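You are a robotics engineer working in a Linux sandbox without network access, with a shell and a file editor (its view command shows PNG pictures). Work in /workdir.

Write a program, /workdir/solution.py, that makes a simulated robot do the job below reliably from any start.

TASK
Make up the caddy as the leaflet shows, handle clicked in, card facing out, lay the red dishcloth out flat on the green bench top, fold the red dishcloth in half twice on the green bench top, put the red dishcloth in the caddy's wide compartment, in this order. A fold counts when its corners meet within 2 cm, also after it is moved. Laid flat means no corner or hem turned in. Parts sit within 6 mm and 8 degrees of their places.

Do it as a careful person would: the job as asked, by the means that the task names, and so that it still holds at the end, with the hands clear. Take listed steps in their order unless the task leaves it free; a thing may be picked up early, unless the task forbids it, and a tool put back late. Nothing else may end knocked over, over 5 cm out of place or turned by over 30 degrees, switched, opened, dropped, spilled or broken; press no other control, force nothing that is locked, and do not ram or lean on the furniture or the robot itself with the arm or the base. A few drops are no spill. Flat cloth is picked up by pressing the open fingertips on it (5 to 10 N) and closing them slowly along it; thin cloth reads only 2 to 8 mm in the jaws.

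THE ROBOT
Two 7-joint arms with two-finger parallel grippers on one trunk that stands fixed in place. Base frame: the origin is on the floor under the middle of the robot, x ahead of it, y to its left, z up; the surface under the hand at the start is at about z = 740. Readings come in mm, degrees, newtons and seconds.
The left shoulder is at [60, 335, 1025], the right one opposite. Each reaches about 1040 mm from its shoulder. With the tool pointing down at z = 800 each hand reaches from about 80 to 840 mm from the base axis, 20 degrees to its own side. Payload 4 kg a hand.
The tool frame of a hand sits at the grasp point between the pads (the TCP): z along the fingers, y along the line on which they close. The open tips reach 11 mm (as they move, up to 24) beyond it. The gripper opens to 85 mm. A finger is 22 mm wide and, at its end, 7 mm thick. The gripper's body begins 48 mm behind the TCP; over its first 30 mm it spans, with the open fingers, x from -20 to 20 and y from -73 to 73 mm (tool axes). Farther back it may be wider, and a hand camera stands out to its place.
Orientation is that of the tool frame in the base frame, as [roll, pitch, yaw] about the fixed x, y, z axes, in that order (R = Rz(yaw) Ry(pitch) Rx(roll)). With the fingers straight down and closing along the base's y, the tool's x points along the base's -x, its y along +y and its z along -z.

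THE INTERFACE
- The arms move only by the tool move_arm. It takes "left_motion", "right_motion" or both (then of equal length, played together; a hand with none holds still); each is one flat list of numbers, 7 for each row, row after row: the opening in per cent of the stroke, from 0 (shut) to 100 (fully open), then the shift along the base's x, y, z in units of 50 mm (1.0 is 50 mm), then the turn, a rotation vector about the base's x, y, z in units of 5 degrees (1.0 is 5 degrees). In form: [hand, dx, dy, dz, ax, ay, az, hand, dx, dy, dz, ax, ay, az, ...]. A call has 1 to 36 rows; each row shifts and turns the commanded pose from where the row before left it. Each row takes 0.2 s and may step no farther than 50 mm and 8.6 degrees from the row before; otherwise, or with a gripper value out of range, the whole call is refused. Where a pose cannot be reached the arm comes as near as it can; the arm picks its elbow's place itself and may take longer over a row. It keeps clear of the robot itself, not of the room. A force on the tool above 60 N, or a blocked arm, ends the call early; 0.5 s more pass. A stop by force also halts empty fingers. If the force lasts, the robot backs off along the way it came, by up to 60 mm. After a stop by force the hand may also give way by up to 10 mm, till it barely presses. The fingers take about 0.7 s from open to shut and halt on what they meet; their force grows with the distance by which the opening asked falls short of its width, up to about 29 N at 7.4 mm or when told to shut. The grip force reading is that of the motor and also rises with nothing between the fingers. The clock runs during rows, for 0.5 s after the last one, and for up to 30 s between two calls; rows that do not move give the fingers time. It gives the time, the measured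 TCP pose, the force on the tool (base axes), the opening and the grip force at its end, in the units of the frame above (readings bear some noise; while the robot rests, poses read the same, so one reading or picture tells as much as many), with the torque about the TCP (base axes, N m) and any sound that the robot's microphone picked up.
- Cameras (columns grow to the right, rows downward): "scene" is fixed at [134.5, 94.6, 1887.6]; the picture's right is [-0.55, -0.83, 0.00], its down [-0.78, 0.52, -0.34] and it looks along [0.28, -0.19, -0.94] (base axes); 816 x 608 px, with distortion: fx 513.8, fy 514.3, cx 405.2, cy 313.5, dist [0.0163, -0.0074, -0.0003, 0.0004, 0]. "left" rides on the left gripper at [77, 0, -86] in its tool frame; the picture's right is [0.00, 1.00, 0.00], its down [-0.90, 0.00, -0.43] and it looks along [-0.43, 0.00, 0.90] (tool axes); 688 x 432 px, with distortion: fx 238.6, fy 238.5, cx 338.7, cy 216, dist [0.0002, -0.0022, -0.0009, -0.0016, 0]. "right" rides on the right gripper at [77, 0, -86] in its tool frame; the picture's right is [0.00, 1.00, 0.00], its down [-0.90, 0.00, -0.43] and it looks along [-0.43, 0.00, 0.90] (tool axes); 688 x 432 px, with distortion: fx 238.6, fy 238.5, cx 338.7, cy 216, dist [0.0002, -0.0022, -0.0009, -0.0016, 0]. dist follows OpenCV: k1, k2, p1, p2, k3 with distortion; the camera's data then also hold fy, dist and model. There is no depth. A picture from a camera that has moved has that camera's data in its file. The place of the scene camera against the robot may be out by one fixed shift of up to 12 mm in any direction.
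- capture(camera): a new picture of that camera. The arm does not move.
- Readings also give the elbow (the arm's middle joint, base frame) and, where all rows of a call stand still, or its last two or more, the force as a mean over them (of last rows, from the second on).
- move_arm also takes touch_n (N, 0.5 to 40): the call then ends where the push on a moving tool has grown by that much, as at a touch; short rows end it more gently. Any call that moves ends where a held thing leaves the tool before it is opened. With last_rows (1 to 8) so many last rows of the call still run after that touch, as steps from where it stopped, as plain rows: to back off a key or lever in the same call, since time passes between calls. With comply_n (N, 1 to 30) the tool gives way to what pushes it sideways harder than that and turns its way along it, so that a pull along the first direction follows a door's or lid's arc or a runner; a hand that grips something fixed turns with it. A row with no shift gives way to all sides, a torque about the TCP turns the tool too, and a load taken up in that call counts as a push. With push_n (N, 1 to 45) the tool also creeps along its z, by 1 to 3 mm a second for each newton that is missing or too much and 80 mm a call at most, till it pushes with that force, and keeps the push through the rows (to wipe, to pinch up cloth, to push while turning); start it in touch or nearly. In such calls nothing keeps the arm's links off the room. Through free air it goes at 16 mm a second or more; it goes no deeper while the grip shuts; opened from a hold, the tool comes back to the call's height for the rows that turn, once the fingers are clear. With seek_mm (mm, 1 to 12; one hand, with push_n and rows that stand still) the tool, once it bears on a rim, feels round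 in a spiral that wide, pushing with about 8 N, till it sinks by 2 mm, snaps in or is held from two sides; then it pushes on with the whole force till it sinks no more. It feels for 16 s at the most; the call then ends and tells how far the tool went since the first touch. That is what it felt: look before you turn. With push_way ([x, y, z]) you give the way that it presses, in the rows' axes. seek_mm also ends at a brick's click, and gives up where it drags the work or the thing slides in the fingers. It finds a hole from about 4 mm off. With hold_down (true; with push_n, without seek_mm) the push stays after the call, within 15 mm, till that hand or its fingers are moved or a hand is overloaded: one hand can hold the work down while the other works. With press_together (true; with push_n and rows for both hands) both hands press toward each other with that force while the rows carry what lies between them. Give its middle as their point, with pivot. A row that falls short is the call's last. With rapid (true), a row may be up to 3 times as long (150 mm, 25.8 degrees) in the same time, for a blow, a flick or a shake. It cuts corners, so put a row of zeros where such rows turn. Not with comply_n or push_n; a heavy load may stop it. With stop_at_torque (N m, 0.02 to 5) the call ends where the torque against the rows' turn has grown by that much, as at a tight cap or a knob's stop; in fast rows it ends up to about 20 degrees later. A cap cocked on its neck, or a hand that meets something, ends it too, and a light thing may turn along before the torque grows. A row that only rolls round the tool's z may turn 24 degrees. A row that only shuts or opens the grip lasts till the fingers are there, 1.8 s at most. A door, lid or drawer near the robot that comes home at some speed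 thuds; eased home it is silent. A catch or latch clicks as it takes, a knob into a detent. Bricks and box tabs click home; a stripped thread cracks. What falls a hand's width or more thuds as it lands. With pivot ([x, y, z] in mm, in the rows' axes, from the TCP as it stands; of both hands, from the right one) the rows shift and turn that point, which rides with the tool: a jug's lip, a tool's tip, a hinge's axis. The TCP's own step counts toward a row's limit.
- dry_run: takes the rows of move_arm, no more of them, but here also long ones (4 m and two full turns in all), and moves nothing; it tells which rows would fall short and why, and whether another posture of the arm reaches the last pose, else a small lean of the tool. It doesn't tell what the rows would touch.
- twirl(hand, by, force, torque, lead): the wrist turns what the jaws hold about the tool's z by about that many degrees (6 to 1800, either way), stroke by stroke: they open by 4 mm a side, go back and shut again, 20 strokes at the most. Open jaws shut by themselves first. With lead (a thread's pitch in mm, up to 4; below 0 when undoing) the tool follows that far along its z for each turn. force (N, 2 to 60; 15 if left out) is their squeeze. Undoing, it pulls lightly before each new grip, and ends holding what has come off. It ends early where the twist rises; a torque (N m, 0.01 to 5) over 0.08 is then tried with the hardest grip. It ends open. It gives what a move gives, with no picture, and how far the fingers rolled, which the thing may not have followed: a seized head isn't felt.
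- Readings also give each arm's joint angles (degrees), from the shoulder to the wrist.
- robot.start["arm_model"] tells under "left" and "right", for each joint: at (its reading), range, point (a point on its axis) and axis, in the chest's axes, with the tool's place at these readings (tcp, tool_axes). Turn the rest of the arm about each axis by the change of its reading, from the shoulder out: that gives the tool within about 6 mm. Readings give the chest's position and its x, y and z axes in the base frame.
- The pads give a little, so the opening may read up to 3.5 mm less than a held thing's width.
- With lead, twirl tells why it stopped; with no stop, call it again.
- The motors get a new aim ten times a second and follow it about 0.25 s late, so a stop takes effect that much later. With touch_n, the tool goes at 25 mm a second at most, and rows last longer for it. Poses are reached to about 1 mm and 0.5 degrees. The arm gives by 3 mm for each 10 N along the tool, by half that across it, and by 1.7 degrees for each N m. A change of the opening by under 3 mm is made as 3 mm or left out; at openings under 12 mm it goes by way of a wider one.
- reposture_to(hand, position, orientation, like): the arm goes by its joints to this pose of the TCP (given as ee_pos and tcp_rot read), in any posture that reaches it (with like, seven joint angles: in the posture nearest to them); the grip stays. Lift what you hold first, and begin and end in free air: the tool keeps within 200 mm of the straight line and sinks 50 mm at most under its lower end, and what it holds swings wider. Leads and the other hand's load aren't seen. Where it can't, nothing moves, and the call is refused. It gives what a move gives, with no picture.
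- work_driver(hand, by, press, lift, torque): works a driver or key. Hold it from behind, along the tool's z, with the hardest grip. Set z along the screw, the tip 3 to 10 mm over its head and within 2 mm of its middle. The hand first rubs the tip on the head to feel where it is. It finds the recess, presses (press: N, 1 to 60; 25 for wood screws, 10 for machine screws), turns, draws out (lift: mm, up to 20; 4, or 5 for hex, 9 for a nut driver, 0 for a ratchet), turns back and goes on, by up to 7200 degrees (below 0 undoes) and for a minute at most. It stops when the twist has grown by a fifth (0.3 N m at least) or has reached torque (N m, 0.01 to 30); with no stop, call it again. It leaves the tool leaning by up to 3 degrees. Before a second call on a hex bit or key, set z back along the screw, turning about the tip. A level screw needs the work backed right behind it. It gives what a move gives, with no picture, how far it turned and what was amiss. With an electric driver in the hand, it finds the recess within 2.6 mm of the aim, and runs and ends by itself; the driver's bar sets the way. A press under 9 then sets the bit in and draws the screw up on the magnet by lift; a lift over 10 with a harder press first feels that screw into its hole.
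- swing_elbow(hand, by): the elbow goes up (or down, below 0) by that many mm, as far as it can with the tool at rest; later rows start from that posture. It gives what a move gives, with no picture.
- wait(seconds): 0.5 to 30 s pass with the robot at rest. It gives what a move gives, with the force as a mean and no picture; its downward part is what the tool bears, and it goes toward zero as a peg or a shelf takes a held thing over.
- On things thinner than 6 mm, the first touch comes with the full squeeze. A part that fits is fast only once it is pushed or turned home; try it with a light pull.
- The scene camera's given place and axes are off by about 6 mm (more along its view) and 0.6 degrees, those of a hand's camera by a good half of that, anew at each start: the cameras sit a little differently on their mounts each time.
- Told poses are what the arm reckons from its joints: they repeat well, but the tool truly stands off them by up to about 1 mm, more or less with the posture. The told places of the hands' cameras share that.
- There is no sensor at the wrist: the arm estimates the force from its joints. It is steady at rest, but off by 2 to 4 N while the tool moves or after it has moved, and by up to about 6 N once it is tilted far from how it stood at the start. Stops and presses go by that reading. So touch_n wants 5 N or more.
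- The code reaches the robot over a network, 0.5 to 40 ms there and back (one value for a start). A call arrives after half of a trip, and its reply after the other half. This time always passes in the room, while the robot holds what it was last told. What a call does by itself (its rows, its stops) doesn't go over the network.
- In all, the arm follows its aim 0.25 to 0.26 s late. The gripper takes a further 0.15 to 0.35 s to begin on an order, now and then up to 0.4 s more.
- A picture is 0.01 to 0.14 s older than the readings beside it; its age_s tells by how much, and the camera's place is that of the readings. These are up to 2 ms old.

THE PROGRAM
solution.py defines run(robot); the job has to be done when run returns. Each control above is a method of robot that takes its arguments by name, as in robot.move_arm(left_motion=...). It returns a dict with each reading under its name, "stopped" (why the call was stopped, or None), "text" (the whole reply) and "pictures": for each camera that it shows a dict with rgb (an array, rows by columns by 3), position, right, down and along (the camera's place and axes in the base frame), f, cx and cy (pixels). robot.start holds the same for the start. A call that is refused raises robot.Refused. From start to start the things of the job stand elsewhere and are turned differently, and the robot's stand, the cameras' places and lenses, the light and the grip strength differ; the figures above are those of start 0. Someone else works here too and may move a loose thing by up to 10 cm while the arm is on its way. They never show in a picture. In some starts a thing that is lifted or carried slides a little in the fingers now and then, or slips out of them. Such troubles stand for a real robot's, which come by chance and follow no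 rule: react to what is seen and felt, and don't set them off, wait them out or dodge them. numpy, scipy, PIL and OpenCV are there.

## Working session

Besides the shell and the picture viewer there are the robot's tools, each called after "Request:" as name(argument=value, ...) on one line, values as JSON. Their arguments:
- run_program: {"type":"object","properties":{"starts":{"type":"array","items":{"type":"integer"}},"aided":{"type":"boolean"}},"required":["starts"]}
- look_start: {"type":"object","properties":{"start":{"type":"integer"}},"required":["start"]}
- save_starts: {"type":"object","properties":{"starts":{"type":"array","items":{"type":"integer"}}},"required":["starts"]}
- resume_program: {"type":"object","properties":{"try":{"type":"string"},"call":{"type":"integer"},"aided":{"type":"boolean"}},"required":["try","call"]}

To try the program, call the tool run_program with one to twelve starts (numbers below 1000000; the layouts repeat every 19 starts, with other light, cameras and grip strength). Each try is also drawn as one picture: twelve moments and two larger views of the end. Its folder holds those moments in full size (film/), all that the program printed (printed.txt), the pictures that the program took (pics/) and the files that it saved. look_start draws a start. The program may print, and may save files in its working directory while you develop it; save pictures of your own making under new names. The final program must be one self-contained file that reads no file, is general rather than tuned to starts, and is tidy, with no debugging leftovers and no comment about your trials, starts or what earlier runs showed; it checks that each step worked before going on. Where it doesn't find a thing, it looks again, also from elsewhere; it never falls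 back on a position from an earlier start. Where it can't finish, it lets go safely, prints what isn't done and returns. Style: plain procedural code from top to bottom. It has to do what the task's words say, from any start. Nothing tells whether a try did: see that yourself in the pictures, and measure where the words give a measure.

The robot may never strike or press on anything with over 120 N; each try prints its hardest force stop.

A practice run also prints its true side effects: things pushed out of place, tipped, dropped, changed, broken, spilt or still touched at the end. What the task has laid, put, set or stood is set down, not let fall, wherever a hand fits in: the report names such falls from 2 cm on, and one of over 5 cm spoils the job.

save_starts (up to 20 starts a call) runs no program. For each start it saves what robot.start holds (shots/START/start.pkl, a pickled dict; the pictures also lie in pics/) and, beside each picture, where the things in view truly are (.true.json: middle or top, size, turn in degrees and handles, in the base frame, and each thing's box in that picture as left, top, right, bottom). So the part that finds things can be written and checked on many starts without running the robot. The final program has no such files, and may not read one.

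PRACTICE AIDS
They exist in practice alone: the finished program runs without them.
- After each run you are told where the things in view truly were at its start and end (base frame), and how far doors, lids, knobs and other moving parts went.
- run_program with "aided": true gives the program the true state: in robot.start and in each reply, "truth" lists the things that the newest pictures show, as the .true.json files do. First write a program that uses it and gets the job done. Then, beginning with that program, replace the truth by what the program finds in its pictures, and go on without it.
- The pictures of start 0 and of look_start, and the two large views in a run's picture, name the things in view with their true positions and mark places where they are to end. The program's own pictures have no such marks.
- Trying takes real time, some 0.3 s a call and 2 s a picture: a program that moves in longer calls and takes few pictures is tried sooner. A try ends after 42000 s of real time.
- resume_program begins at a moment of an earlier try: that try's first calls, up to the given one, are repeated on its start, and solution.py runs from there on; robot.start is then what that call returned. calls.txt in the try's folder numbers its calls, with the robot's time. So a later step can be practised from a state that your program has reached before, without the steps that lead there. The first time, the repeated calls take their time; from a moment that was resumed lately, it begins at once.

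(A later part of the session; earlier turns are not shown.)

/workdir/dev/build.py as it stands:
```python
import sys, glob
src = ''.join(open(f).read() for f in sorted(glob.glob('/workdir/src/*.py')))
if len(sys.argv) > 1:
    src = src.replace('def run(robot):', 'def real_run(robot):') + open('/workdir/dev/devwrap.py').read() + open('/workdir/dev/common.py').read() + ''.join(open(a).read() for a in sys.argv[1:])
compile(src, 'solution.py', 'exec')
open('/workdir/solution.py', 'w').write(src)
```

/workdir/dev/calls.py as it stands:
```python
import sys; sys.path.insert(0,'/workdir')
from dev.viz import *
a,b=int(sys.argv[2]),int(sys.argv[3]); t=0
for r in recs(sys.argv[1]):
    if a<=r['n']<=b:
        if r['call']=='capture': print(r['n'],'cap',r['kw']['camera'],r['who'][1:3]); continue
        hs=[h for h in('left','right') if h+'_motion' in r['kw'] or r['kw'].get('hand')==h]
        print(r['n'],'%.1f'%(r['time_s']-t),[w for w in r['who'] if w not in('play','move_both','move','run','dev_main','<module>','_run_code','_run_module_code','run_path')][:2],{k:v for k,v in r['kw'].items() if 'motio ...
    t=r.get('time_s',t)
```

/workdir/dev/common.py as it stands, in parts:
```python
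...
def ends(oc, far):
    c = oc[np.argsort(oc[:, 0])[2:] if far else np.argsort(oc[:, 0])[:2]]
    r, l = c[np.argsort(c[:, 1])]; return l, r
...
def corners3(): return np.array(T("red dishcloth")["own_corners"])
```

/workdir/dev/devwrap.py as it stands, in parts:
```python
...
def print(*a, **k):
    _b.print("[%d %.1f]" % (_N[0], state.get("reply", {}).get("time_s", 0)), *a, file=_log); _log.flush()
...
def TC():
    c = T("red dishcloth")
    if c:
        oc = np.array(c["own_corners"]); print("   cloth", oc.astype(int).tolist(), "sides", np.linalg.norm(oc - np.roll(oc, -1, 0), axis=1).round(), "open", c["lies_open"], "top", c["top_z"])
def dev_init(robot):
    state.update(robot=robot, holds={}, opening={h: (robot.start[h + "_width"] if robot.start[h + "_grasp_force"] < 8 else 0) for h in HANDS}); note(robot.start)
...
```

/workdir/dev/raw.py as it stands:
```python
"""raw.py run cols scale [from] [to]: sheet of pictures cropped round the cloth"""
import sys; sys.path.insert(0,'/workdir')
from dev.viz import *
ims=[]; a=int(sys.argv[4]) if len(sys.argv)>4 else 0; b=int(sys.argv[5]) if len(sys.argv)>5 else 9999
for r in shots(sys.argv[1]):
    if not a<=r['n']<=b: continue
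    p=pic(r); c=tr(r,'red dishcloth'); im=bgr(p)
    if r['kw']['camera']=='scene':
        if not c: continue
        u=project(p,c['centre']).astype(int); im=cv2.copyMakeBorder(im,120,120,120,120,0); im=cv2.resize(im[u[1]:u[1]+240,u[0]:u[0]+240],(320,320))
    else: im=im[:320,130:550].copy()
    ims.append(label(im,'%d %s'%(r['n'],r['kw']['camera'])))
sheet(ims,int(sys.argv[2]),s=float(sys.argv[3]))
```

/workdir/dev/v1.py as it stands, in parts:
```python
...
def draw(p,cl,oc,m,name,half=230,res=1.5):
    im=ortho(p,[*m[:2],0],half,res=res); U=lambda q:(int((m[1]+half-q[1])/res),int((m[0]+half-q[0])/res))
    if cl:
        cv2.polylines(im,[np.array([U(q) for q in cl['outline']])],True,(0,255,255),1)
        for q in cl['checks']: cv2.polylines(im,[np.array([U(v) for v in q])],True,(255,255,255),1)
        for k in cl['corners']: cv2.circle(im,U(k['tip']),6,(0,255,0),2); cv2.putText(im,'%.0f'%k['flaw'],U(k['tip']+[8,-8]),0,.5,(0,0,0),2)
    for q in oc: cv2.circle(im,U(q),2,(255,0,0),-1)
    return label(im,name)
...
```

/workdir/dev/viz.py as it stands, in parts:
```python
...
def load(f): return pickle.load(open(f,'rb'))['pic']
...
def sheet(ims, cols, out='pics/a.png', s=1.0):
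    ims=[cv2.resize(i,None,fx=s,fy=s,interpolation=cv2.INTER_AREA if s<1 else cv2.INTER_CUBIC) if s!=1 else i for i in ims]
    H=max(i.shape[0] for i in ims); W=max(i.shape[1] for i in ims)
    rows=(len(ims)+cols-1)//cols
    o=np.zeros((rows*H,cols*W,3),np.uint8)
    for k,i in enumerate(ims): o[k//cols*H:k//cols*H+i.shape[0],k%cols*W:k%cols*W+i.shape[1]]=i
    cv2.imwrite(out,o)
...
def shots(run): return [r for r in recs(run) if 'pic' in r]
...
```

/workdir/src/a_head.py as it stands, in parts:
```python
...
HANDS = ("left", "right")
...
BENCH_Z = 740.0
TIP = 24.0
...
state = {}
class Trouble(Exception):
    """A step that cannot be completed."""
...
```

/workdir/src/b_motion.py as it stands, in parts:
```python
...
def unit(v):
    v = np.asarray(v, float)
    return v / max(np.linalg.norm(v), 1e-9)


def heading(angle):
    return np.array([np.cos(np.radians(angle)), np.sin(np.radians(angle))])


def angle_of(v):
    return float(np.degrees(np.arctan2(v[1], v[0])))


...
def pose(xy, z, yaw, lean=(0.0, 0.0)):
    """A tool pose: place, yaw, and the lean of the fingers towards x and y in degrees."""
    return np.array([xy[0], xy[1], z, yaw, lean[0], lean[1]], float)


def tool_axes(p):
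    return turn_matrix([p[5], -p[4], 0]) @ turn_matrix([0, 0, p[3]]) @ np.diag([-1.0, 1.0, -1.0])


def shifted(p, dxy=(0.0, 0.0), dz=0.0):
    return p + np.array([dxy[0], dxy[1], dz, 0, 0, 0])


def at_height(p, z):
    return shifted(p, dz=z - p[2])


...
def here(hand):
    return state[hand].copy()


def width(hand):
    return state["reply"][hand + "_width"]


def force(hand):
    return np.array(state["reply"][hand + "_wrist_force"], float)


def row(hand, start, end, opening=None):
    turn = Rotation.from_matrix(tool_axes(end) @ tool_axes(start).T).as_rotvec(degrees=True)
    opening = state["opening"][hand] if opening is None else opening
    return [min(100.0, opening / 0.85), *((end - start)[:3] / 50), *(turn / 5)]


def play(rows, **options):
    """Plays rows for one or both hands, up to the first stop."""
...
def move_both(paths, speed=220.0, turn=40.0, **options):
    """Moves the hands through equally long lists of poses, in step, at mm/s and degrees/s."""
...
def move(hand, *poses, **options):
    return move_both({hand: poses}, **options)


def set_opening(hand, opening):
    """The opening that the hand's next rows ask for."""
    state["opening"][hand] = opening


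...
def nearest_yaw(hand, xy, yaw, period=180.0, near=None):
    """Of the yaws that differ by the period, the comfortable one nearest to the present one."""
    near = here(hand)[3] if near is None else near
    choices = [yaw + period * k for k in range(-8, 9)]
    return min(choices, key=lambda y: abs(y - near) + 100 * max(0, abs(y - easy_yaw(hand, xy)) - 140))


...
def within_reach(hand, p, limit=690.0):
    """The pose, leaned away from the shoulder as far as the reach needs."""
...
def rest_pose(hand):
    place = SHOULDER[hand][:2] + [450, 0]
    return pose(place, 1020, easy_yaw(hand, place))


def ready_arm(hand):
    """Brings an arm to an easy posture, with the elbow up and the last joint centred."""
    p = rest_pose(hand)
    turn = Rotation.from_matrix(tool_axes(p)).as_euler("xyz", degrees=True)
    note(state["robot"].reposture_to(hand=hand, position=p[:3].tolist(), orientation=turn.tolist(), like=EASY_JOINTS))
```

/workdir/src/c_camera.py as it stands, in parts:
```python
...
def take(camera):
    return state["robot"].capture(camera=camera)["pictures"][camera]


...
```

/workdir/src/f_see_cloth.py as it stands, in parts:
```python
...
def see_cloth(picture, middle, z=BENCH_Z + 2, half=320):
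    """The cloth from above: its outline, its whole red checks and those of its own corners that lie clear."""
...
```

View /workdir/pics/a.png

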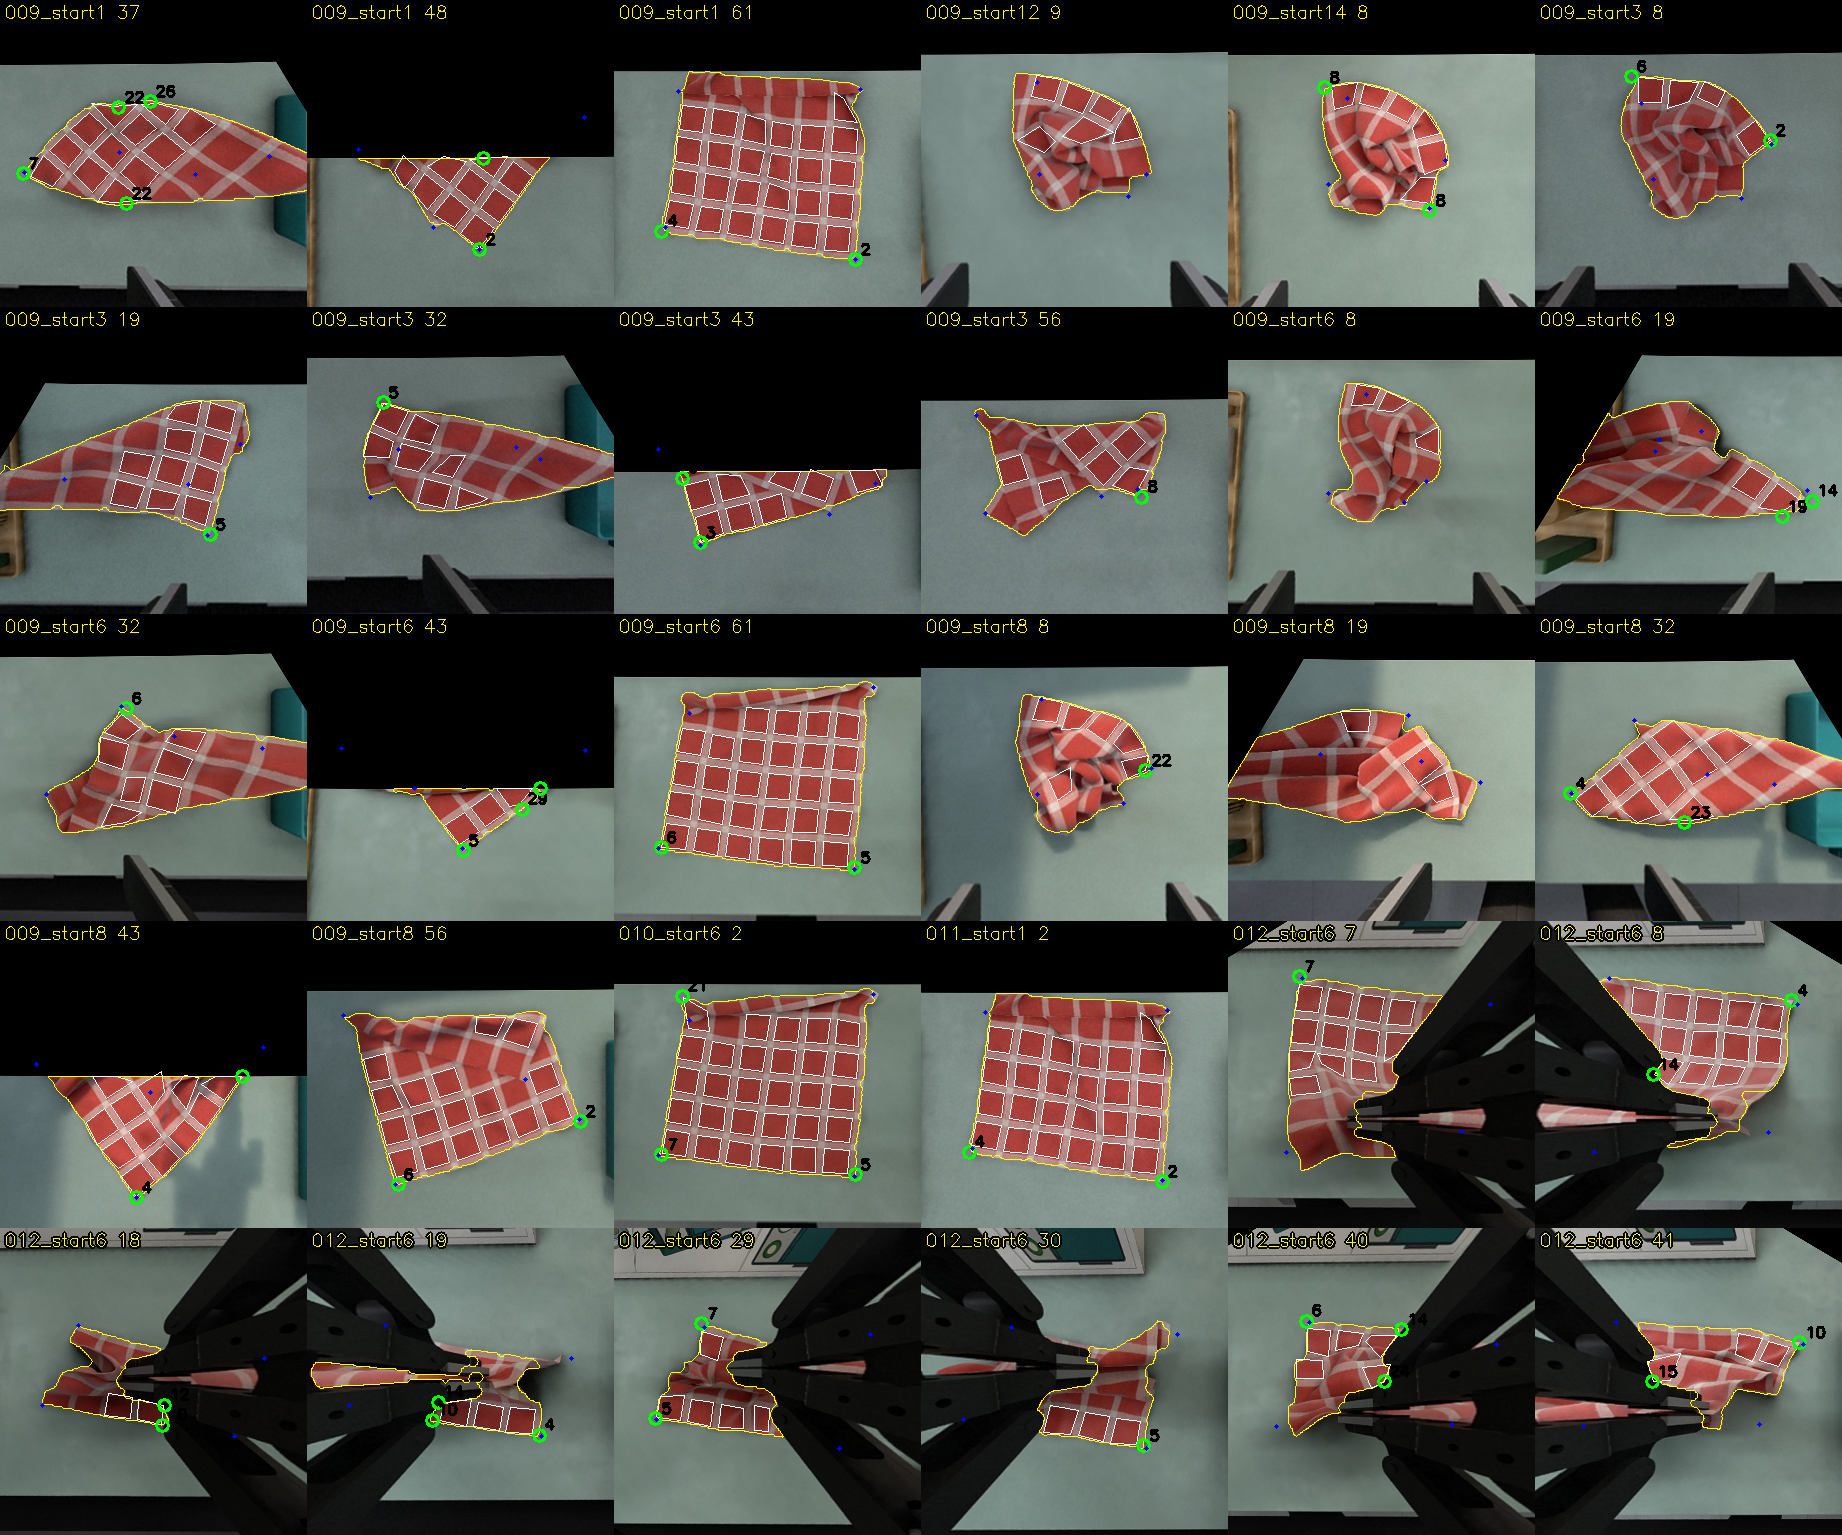

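```bash
cd /workdir
python - <<'E'
import json,glob,numpy as np
for i in range(19):
    T={}
    for f in glob.glob(f'shots/{i}/pics/*.true.json'):
        for t in json.load(open(f))['things']: T[t['name']]=t
    b=T['green bench top']['top']; c=T['red dishcloth']; q=np.array(c['corners']); tr=T.get('caddy parts tray'); C=T['teal caddy']; lf=T.get('caddy leaflet')
    print(i,'front',b[0]-395,'by',b[1],'cloth',c['centre'][:2],'y',q[:,1].min(),q[:,1].max(),'tray',tr and (tr['centre'][:2],tr['yaw']),'caddy',C['centre'][:2],C['yaw'],'leaf',lf and (lf['centre'][:2],lf['yaw'],lf['size'] if i==0 else ''))
E
cat > src/g_cloth.py <<'E'


# ---------------------------------------------------------------- handling the cloth

def slide_fingers(hands, opening, drift=None, **options):
    """Opens or shuts the fingers slowly; the hands drift by a level step or sway in their places."""
    count = max(1, int(abs(state["opening"][hands[0]] - opening) / 4))
    plan = {}
    for hand in hands:
        sway = 1.5 * tool_axes(here(hand))[:2, 1]
        steps = [sway * (-1) ** i if drift is None else np.asarray(drift) / count for i in range(count)]
        plan[hand] = [row(hand, here(hand), shifted(here(hand), step), w)
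                      for step, w in zip(steps, np.linspace(state["opening"][hand], opening, count + 1)[1:])]
        plan[hand] += [row(hand, here(hand), here(hand), opening)] * 2
        set_opening(hand, opening)
        state["holds"].pop(hand, None)
    play(plan, **options)


def pinch(spots, opening=42.0, press=7.0, drift=None):
    """Presses the open fingertips on the cloth at the given poses and closes them along it."""
    for hand in spots:
        set_opening(hand, opening)
    move_both({h: [at_height(p, np.clip(here(h)[2], 830, 900)), at_height(p, BENCH_Z + TIP + 22)]
               for h, p in spots.items()})
    move_both({h: [at_height(p, BENCH_Z + TIP + 4)] for h, p in spots.items()}, speed=25, touch_n=10)
    play({h: [row(h, here(h), here(h))] * 3 for h in spots}, push_n=press)
    slide_fingers(list(spots), 0, drift, push_n=press)
    print("pinch", [(h, here(h)[:3], width(h), force(h)) for h in spots])
    move_both({h: [shifted(here(h), dz=25)] for h in spots}, speed=60)
    print("lifted", [(h, width(h)) for h in spots])
    held = [hand for hand in spots if width(hand) > 0.3]
    state["holds"].update({hand: 0.2 for hand in held})
    return len(held) == len(spots)


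def sweep(grips, way, path, speed=130.0):
    """Moves hands in formation through (advance along a way, height, backward lean) from their poses."""
    legs = {h: [within_reach(h, pose(p[:2] + advance * way, z, p[3], p[4:] - lean * way)) for advance, z, lean in path]
            for h, p in grips.items()}
    move_both(legs, speed=speed)
E
cat > dev/e13.py <<'E'
def view(xy):
    set_opening("left", 85)
    move_both({"right": [rest_pose("right")], "left": [pose(np.array(xy[:2]), 1030, 180)]})
    p = take("left"); TC(); p["position"] = np.array(p["position"]) + state.get("bias", 0)
    cl = see_cloth(p, xy); cl["oc"] = corners3(); return cl
def mid_of(cl, a, b, inward):
    """material middle of the edge from a to b, 16 inside"""
    e = unit(b - a); C = np.array([q.mean(0) for q in cl["checks"]]); s = (C - a) @ e; d = (C - a) @ inward
    m = np.linalg.norm(b - a) / 2; ok = (d > 5) & (d < 48); C, s = C[ok], s[ok]
    lo = np.argmin(np.abs(s - m + 24)); hi = np.argmin(np.abs(s - m - 24))
    pale_at_a = s.min() > 2 * m - s.max(); print("  checks", np.sort(s), 2 * m)
    t = (s[lo] + s[hi]) / 2 + (-5.5 if pale_at_a else 5.5)
    return a + t * e
def release(grips, way, adv, lean, opening):
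    for h in grips: set_opening(h, opening); state["holds"].pop(h, None)
    sweep(grips, way, [(adv + 3, 774, lean), (adv + 6, 776, lean), (adv + 9, 778, lean)], 15)
    sweep(grips, way, [(adv + 25, 830, lean), (adv + 25, 890, 0)], 150)
def dev_main(robot):
    dev_init(robot)
    for h in HANDS: ready_arm(h)
    cl = view([400, 20]); oc = cl["oc"]
    d = [oc[np.argmin(np.linalg.norm(oc[:, :2] - k["tip"], axis=1))] - [*k["tip"], 0] for k in cl["corners"]]; print(d)
    state["bias"] = np.append(np.median([v[:2] for v in d if v[2] < 750], 0), 0); print("bias", state["bias"])
    X = np.array([1., 0]); Y = np.array([0, 1.]); y0 = 20
    l, r = ends(oc[:, :2], True); e = unit(l - r); a = angle_of(e) - 90; n = heading(a)
    spots = {"left": pose(l - 15 * e - 39 * n, 0, 270 + a), "right": pose(r + 15 * e - 39 * n, 0, 90 + a)}
    if not pinch(spots): raise Trouble("pinch")
    G = {"left": pose([0, y0 + 131], 0, 270), "right": pose([0, y0 - 131], 0, 90)}
    sweep(G, X, [(400, 900, 0), (255, 1020, 0)], 200)
    sweep(G, X, [(300, 975, 0), (470, 800, 0), (468, 768, 0)], 150); take("scene"); take("left"); take("right"); TC()
    slide_fingers(HANDS, 48, 46 * X, push_n=5); move_both({h: [shifted(here(h), dz=70)] for h in HANDS}, speed=150)
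    cl = view([410, 20]); oc = cl["oc"][:, :2]
    fl, fr = ends(oc, True); nl, nr = ends(oc, False)
    l, r = mid_of(cl, nl, fl, -Y), mid_of(cl, nr, fr, Y); e = unit(l - r); a = angle_of(e) - 90; print("mid", l, r)
    spots = {"left": pose(l - 16 * e, 0, 270 + a), "right": pose(r + 16 * e, 0, 90 + a)}
    if not pinch(spots): raise Trouble("pinch")
    take("left"); take("right"); TC()
    G = {"left": pose([0, y0 + 129], 0, 270), "right": pose([0, y0 - 129], 0, 90)}
    sweep(G, X, [(370, 900, 0), (255, 915, 0)], 160); take("scene"); TC()
    sweep(G, X, [(320, 880, 0), (420, 800, 15), (460, 771, 20)]); TC()
    release(G, X, 460, 20, 24)
    cl = view([400, 20]); oc = cl["oc"][:, :2]
    nl, nr = oc[np.argsort(oc[:, 1])[2:]].mean(0), oc[np.argsort(oc[:, 1])[:2]].mean(0); e = unit(nl - nr); n = heading(angle_of(e) - 90)
    near, far = mid_of(cl, nr, nl, n), mid_of(cl, nr + 143 * n, nl + 143 * n, -n); n = unit(far - near); a = angle_of(n); print("mid", near, far)
    spots = {"left": pose(near + 17 * n, 0, a, 5 * n), "right": pose(far - 15 * n, 0, 180 + a, -5 * n)}
    move_both({h: [at_height(spots[h], 950)] for h in HANDS})
    if not pinch(spots, 46): raise Trouble("pinch")
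    take("left"); take("right"); TC()
    G = {"left": pose([335, 0], 0, 0, 5 * X), "right": pose([446, 0], 0, 180, -5 * X)}
    sweep(G, -Y, [(-40, 900, 0), (-130, 915, 0)], 160); take("scene"); TC()
    sweep(G, -Y, [(-60, 880, 0), (50, 800, 8), (100, 772, 10)]); TC()
    release(G, -Y, 100, 10, 30)
    cl = view([400, -20]); c = cl["oc"][:, :2].mean(0)
    G = {"left": pose([c[0] + 18, 0], 0, 0, 5 * X), "right": pose([c[0] + 127, 0], 0, 180, -5 * X)}
    spots = {h: shifted(G[h], (c[1] - 40) * Y) for h in HANDS}
    move_both({h: [at_height(spots[h], 950)] for h in HANDS})
    if not pinch(spots, 50): raise Trouble("pinch")
    sweep(G, Y, [(c[1] - 80, 890, 0), (-80, 890, 0)], 160); take("scene"); TC()
    sweep(G, Y, [(-60, 850, 0), (10, 795, 0), (10, 770, 0)]); TC()
    slide_fingers(HANDS, 50, 30 * Y, push_n=5); move_both({h: [shifted(here(h), dz=70)] for h in HANDS}, speed=150)
    cl = view([400, -20]); c = cl["oc"][:, :2].mean(0); d = unit(cl["middle"] - c)
    move("left", rest_pose("left"))
    s = pose(c + 50 * d, 0, nearest_yaw("right", c, angle_of(d) + 90))
    if not pinch({"right": s}, 50): raise Trouble("pinch")
    G = {"right": s}
    sweep(G, -d, [(-60, 920, 0), (-120, 920, 0)], 160); take("scene"); TC()
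    sweep(G, -d, [(-100, 880, 0), (10, 795, 0), (10, 770, 0)]); TC()
    slide_fingers(["right"], 50, -30 * d, push_n=5); move("right", shifted(here("right"), dz=70))
    view([400, -20])
E
python dev/build.py dev/e13.py
```

```text
0 front 225.0 by -35.0 cloth [490.0, -12.0] y -99.0 45.0 tray ([386.0, 289.0], -94.0) caddy [429.0, -233.0] -129.0 leaf ([772.0, -89.0], -80.0, [420.0, 193.0, 265.0])
1 front 225.0 by -35.0 cloth [467.0, 36.0] y -2.0 102.0 tray ([380.0, 270.0], -90.0) caddy [415.0, -329.0] -100.0 leaf ([739.0, -46.0], -105.0, '')
2 front 275.0 by 65.0 cloth [535.0, 90.0] y 24.0 155.0 tray ([455.0, 375.0], -97.0) caddy [476.0, -231.0] 64.0 leaf None
3 front 225.0 by 65.0 cloth [417.0, 52.0] y -35.0 123.0 tray ([400.0, 402.0], -87.0) caddy [438.0, -163.0] 178.0 leaf ([773.0, 38.0], -102.0, '')
4 front 225.0 by 65.0 cloth [423.0, 44.0] y -45.0 153.0 tray ([405.0, 384.0], -86.0) caddy [465.0, -222.0] -50.0 leaf None
5 front 225.0 by 65.0 cloth [446.0, 72.0] y 4.0 146.0 tray ([396.0, 401.0], -79.0) caddy [413.0, -153.0] 89.0 leaf ([743.0, 17.0], -107.0, '')
6 front 225.0 by 65.0 cloth [434.0, 63.0] y -11.0 126.0 tray ([402.0, 391.0], -94.0) caddy [437.0, -378.0] -128.0 leaf ([694.0, 124.0], -89.0, '')
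7 front 225.0 by 65.0 cloth [494.0, 119.0] y 39.0 197.0 tray ([412.0, 373.0], -95.0) caddy [451.0, -239.0] -149.0 leaf ([816.0, 27.0], -95.0, '')
8 front 325.0 by 115.0 cloth [555.0, 116.0] y 1.0 193.0 tray ([487.0, 455.0], -87.0) caddy [556.0, -203.0] -19.0 leaf None
9 front 225.0 by 65.0 cloth [466.0, 57.0] y -25.0 121.0 tray ([401.0, 364.0], -95.0) caddy [441.0, -133.0] -13.0 leaf ([800.0, 75.0], -103.0, '')
10 front 275.0 by 65.0 cloth [491.0, 35.0] y -37.0 113.0 tray ([443.0, 396.0], -96.0) caddy [525.0, -181.0] -88.0 leaf ([845.0, 15.0], -92.0, '')
11 front 225.0 by 115.0 cloth [465.0, 91.0] y 15.0 185.0 tray ([392.0, 449.0], -94.0) caddy [415.0, -249.0] 99.0 leaf ([706.0, 162.0], -95.0, '')
12 front 225.0 by 165.0 cloth [528.0, 168.0] y 63.0 251.0 tray ([389.0, 497.0], -84.0) caddy [444.0, -85.0] 73.0 leaf ([784.0, 92.0], -94.0, '')
13 front 225.0 by 65.0 cloth [513.0, 39.0] y -60.0 99.0 tray ([410.0, 403.0], -87.0) caddy [419.0, -128.0] -13.0 leaf None
14 front 225.0 by 65.0 cloth [473.0, 61.0] y -12.0 143.0 tray ([398.0, 382.0], -89.0) caddy [471.0, -188.0] 79.0 leaf ([789.0, 90.0], -75.0, '')
15 front 225.0 by 65.0 cloth [491.0, 92.0] y 10.0 169.0 tray ([405.0, 373.0], -93.0) caddy [420.0, -199.0] 102.0 leaf ([765.0, 73.0], -94.0, '')
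16 front 225.0 by -35.0 cloth [478.0, -44.0] y -116.0 33.0 tray ([398.0, 269.0], -96.0) caddy [463.0, -302.0] 116.0 leaf None
17 front 225.0 by 65.0 cloth [444.0, 137.0] y 58.0 220.0 tray ([404.0, 388.0], -84.0) caddy [468.0, -230.0] 26.0 leaf ([812.0, 9.0], -80.0, '')
18 front 225.0 by 65.0 cloth [473.0, 18.0] y -108.0 116.0 tray ([404.0, 392.0], -91.0) caddy [441.0, -238.0] -124.0 leaf ([777.0, 26.0], -85.0, '')
```

Request:
resume_program(try="runs/013_start6", call=75, aided=true)

```text
start 6: the program ran to its end; ended at 240 s after 33 calls; force stops 0; side effects: none; picture: runs/017_start6/film.png
truly, at the start (base frame, mm): teal caddy middle [437.0, -378.0, 760.0], turned -128.0 degrees; white caddy insert middle [452.0, 388.0, 771.0], turned -4.0 degrees; dish gel bottle middle [357.0, 467.0, 810.0], turned -94.0 degrees; scouring powder tub middle [352.0, 395.0, 796.0], turned -94.0 degrees; pot brush middle [347.0, 323.0, 790.0], turned -94.0 degrees; combo price card middle [289.0, 450.0, 773.0], turned -94.0 degrees; green scouring pad middle [280.0, 338.0, 771.0], turned -94.0 degrees; teal caddy handle middle [517.0, 383.0, 811.0], turned -4.0 degrees; red dishcloth middle [434.0, 63.0, 759.0], its own corners [[385.0, 143.0, 741.0], [371.0, 28.0, 756.0], [403.0, -5.0, 752.0], [533.0, 85.0, 741.0]], 27% lying open; green bench top top [620.0, 65.0, 740.0], turned 90.0 degrees; caddy's wide compartment top [397.0, -410.0, 744.0], turned -128.0 degrees; caddy leaflet middle [694.0, 124.0, 873.0], turned -89.0 degrees; caddy parts tray middle [402.0, 391.0, 755.0], turned -94.0 degrees
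truly, at the end (base frame, mm): teal caddy middle [388.0, -375.0, 760.0], turned 90.0 degrees; white caddy insert middle [452.0, 388.0, 771.0], turned -4.0 degrees; dish gel bottle middle [357.0, 467.0, 810.0], turned -94.0 degrees; scouring powder tub middle [352.0, 395.0, 796.0], turned -94.0 degrees; pot brush middle [347.0, 323.0, 790.0], turned -94.0 degrees; combo price card middle [289.0, 450.0, 773.0], turned -94.0 degrees; green scouring pad middle [280.0, 338.0, 771.0], turned -94.0 degrees; teal caddy handle middle [517.0, 383.0, 811.0], turned -4.0 degrees; red dishcloth middle [390.0, 36.0, 745.0], its own corners [[341.0, -66.0, 744.0], [402.0, -141.0, 747.0], [326.0, 141.0, 760.0], [340.0, 207.0, 741.0]], 54% lying open; green bench top top [620.0, 65.0, 740.0], turned 90.0 degrees; caddy's wide compartment top [399.0, -325.0, 744.0], turned 90.0 degrees; caddy leaflet middle [694.0, 124.0, 873.0], turned -89.0 degrees; caddy parts tray middle [402.0, 391.0, 755.0], turned -94.0 degrees
EXC     move_both({h: [at_height(spots[h], 950)] for h in HANDS})
    ~~~~~~~~~^^^^^^^^^^^^^^^^^^^^^^^^^^^^^^^^^^^^^^^^^^^^^^^^
  File "solution.py", line 137, in move_both
    raise Trouble(f"the {hand} arm did not get where it was sent")
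<run_path>.Trouble: the right arm did not get where it was sent
```

```bash
cd /workdir; R=$(ls -d runs/* | tail -1); cat $R/log.txt | cut -c1-260; python dev/raw.py $R 5 .9
```

```text
[4 183.7]    cloth [[520, -141, 747], [244, -124, 748], [256, 160, 758], [538, 146, 741]] sides [277. 284. 283. 288.] open 0.94 top 758.0
[4 183.7] [array([  2.7,  -1.4, 758. ]), array([ -0.3,   0.2, 741. ]), array([  0.1,   1.2, 748. ]), array([ -2.2,   4.4, 747. ])]
[4 183.7] bias [-0.3  1.2  0. ]
[8 194.0] pinch [('left', array([498.9, 132. , 765.5]), 2.4, array([-1.7,  0.5,  6.7])), ('right', array([ 482.2, -122.9,  765.8]), 2.8, array([-0.2, -0.6,  7.9]))]
[9 195.1] lifted [('left', 2.4), ('right', 2.8)]
[14 201.6]    cloth [[498, -120, 741], [258, -121, 746], [261, 168, 758], [498, 170, 741]] sides [240. 289. 238. 290.] open 0.82 top 761.0
[18 209.0]    cloth [[566, -118, 742], [317, -161, 746], [264, 126, 757], [548, 171, 741]] sides [253. 292. 288. 290.] open 0.93 top 764.0
[18 209.0]   checks [ 16.5  64.3 115.3 163.3 209.6 253.2] 287.5430402565849
[18 209.0]   checks [20.5 67.5] 252.68557536986555
[18 209.0] mid [407.  148.7] [ 388.9 -148.6]
[22 219.6] pinch [('left', array([406.8, 132.2, 765.6]), 2.4, array([-1.1,  1. ,  6.9])), ('right', array([ 389.7, -132.8,  766.2]), 2.4, array([-0.7, -2.7,  7.3]))]
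[23 220.7] lifted [('left', 2.4), ('right', 2.4)]
[25 220.7]    cloth [[573, -107, 741], [345, -161, 745], [285, 127, 755], [520, 180, 741]] sides [234. 294. 241. 292.] open 0.82 top 777.0
[27 222.9]    cloth [[344, -63, 742], [242, -132, 834], [214, 140, 774], [228, 188, 768]] sides [154. 280.  50. 278.] open 0.23 top 904.0
[28 226.2]    cloth [[341, -66, 743], [401, -140, 750], [325, 142, 759], [341, 207, 742]] sides [ 96. 292.  69. 273.] open 0.52 top 762.0
[32 233.8]    cloth [[341, -66, 744], [402, -141, 747], [326, 141, 760], [340, 207, 741]] sides [ 97. 292.  70. 273.] open 0.54 top 762.0
[32 233.8]   checks [ -9.  133.5 281.7] 280.1579911407133
[32 233.8]   checks [195.6] 280.1579911407133
[32 233.8] mid [352.4  34.2] [487.  104.4]
[33 240.4] Traceback (most recent call last):
  File "solution.py", line 414, in run
    try: dev_main(_Proxy(robot))
         ~~~~~~~~^^^^^^^^^^^^^^^
  File "solution.py", line 500, in dev_main
    move_both({h: [at_height(spots[h], 950)] for h in HANDS})
    ~~~~~~~~~^^^^^^^^^^^^^^^^^^^^^^^^^^^^^^^^^^^^^^^^^^^^^^^^
  File "solution.py", line 137, in move_both
    raise Trouble(f"the {hand} arm did not get where it was sent")
<run_path>.Trouble: the right arm did not get where it was sent
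```

View /workdir/pics/a.png

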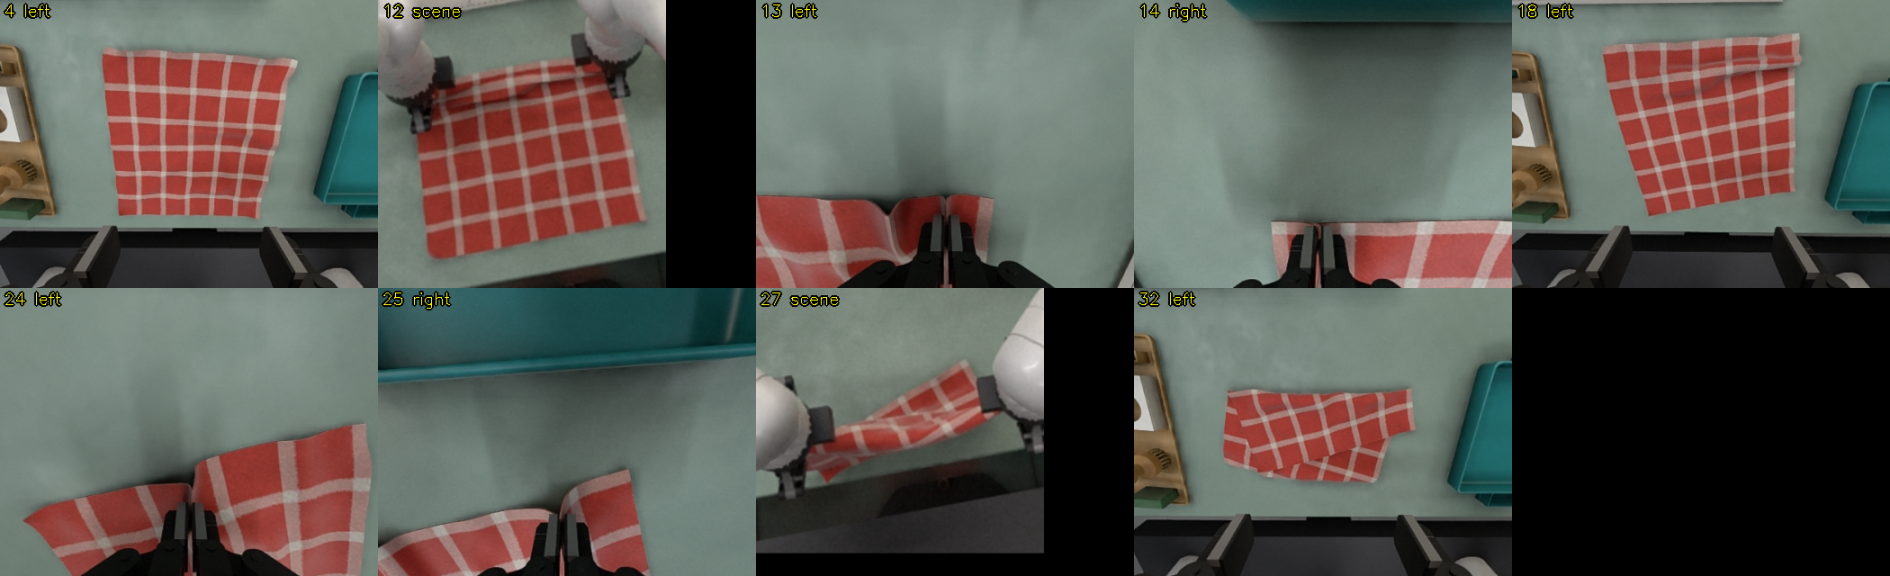

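```bash
cd /workdir; python dev/calls.py runs/017_start6 5 16 | cut -c1-300; python dev/calls.py runs/016_start6 12 15 | cut -c1-300;  python - <<'E'
from dev.v1 import *
r=[r for r in shots('runs/017_start6') if r['n']==18][0]; p=pic(r); c=tr(r,'red dishcloth'); oc=np.array(c['own_corners'])
ims=[draw(p,L.see_cloth(p,c['centre']),oc,c['centre'],'',190,.6)]
for n in (13,14):
    r=[r for r in shots('runs/017_start6') if r['n']==n][0]; ims.append(cv2.resize(bgr(pic(r))[190:400,235:445],None,fx=3,fy=3,interpolation=cv2.INTER_CUBIC))
sheet(ims,3)
E
```

```text
5 4.5 ['pinch'] {} l n15 [498.1, 133.3, 786.8] w42.4 F[0.0, -0.4, 0.4] j r n15 [481.7, -123.6, 785.7] w42.0 F[0.8, -2.0, 1.1] j 
6 1.3 ['pinch'] {'touch_n': 10} l n4 [498.0, 131.8, 768.1] w42.4 F[-0.3, -0.1, 1.2] j r n4 [481.7, -123.6, 768.1] w42.0 F[0.0, -0.1, 2.2] j 
7 1.1 ['pinch', '_run_module_as_main'] {'push_n': 7.0} l n3 [498.0, 132.3, 764.0] w42.4 F[-0.8, 0.2, 0.2] j r n3 [481.8, -123.6, 764.3] w42.0 F[0.4, -0.5, 2.8] j 
8 3.4 ['slide_fingers', 'pinch'] {'push_n': 7.0} l n12 [498.9, 132.0, 765.5] w2.4 F[-1.7, 0.5, 6.7] j r n12 [482.2, -122.9, 765.8] w2.8 F[-0.2, -0.6, 7.9] j 
9 1.1 ['pinch'] {} l n3 [497.6, 132.4, 786.9] w2.4 F[-0.5, -0.7, -1.1] j r n3 [481.9, -123.9, 787.9] w2.8 F[1.4, -1.4, 1.8] j 
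10 3.0 ['sweep'] {} l n9 [255.9, 150.7, 1019.3] w2.4 F[-0.3, -0.5, 1.1] j r n9 [255.7, -110.6, 1018.9] w2.8 F[1.5, -0.1, 0.0] j 
11 3.5 ['sweep'] {} l n14 [468.4, 151.5, 767.7] w2.4 F[-0.6, -0.9, 1.8] j r n14 [468.1, -110.9, 769.5] w2.8 F[0.3, -0.1, 2.5] j 
12 cap scene ['dev_main', 'run']
13 cap left ['dev_main', 'run']
14 cap right ['dev_main', 'run']
15 3.4 ['slide_fingers', '_run_module_as_main'] {'push_n': 5} l n14 [514.0, 151.3, 762.8] w48.0 F[-3.2, -0.2, 5.5] j r n14 [513.2, -111.5, 763.4] w48.0 F[0.2, -1.9, 2.2] j 
16 1.1 ['_run_module_as_main'] {} l n3 [513.4, 151.2, 830.8] w48.0 F[-0.6, 0.3, -0.3] j r n3 [513.1, -111.1, 833.0] w48.0 F[0.0, -1.0, 0.2] j 
12 3.1 ['go'] {} l n13 [530.7, 153.2, 770.7] w2.8 F[0.0, -1.8, 0.6] j r n13 [530.0, -113.3, 770.3] w2.8 F[-0.2, 0.9, 2.3] j 
13 cap scene ['dev_main', 'run']
14 3.2 ['slide_fingers', 'let_go'] {'push_n': 5} l n13 [554.0, 153.9, 762.9] w46.4 F[-2.3, -0.5, 4.4] j r n13 [553.7, -114.6, 764.1] w46.4 F[-0.5, -0.7, 4.2] j 
15 1.2 ['let_go'] {} l n3 [553.6, 154.1, 830.8] w46.4 F[-0.8, -0.6, -1.1] j r n3 [554.2, -114.7, 833.9] w46.0 F[0.6, -2.5, 1.5] j 
```

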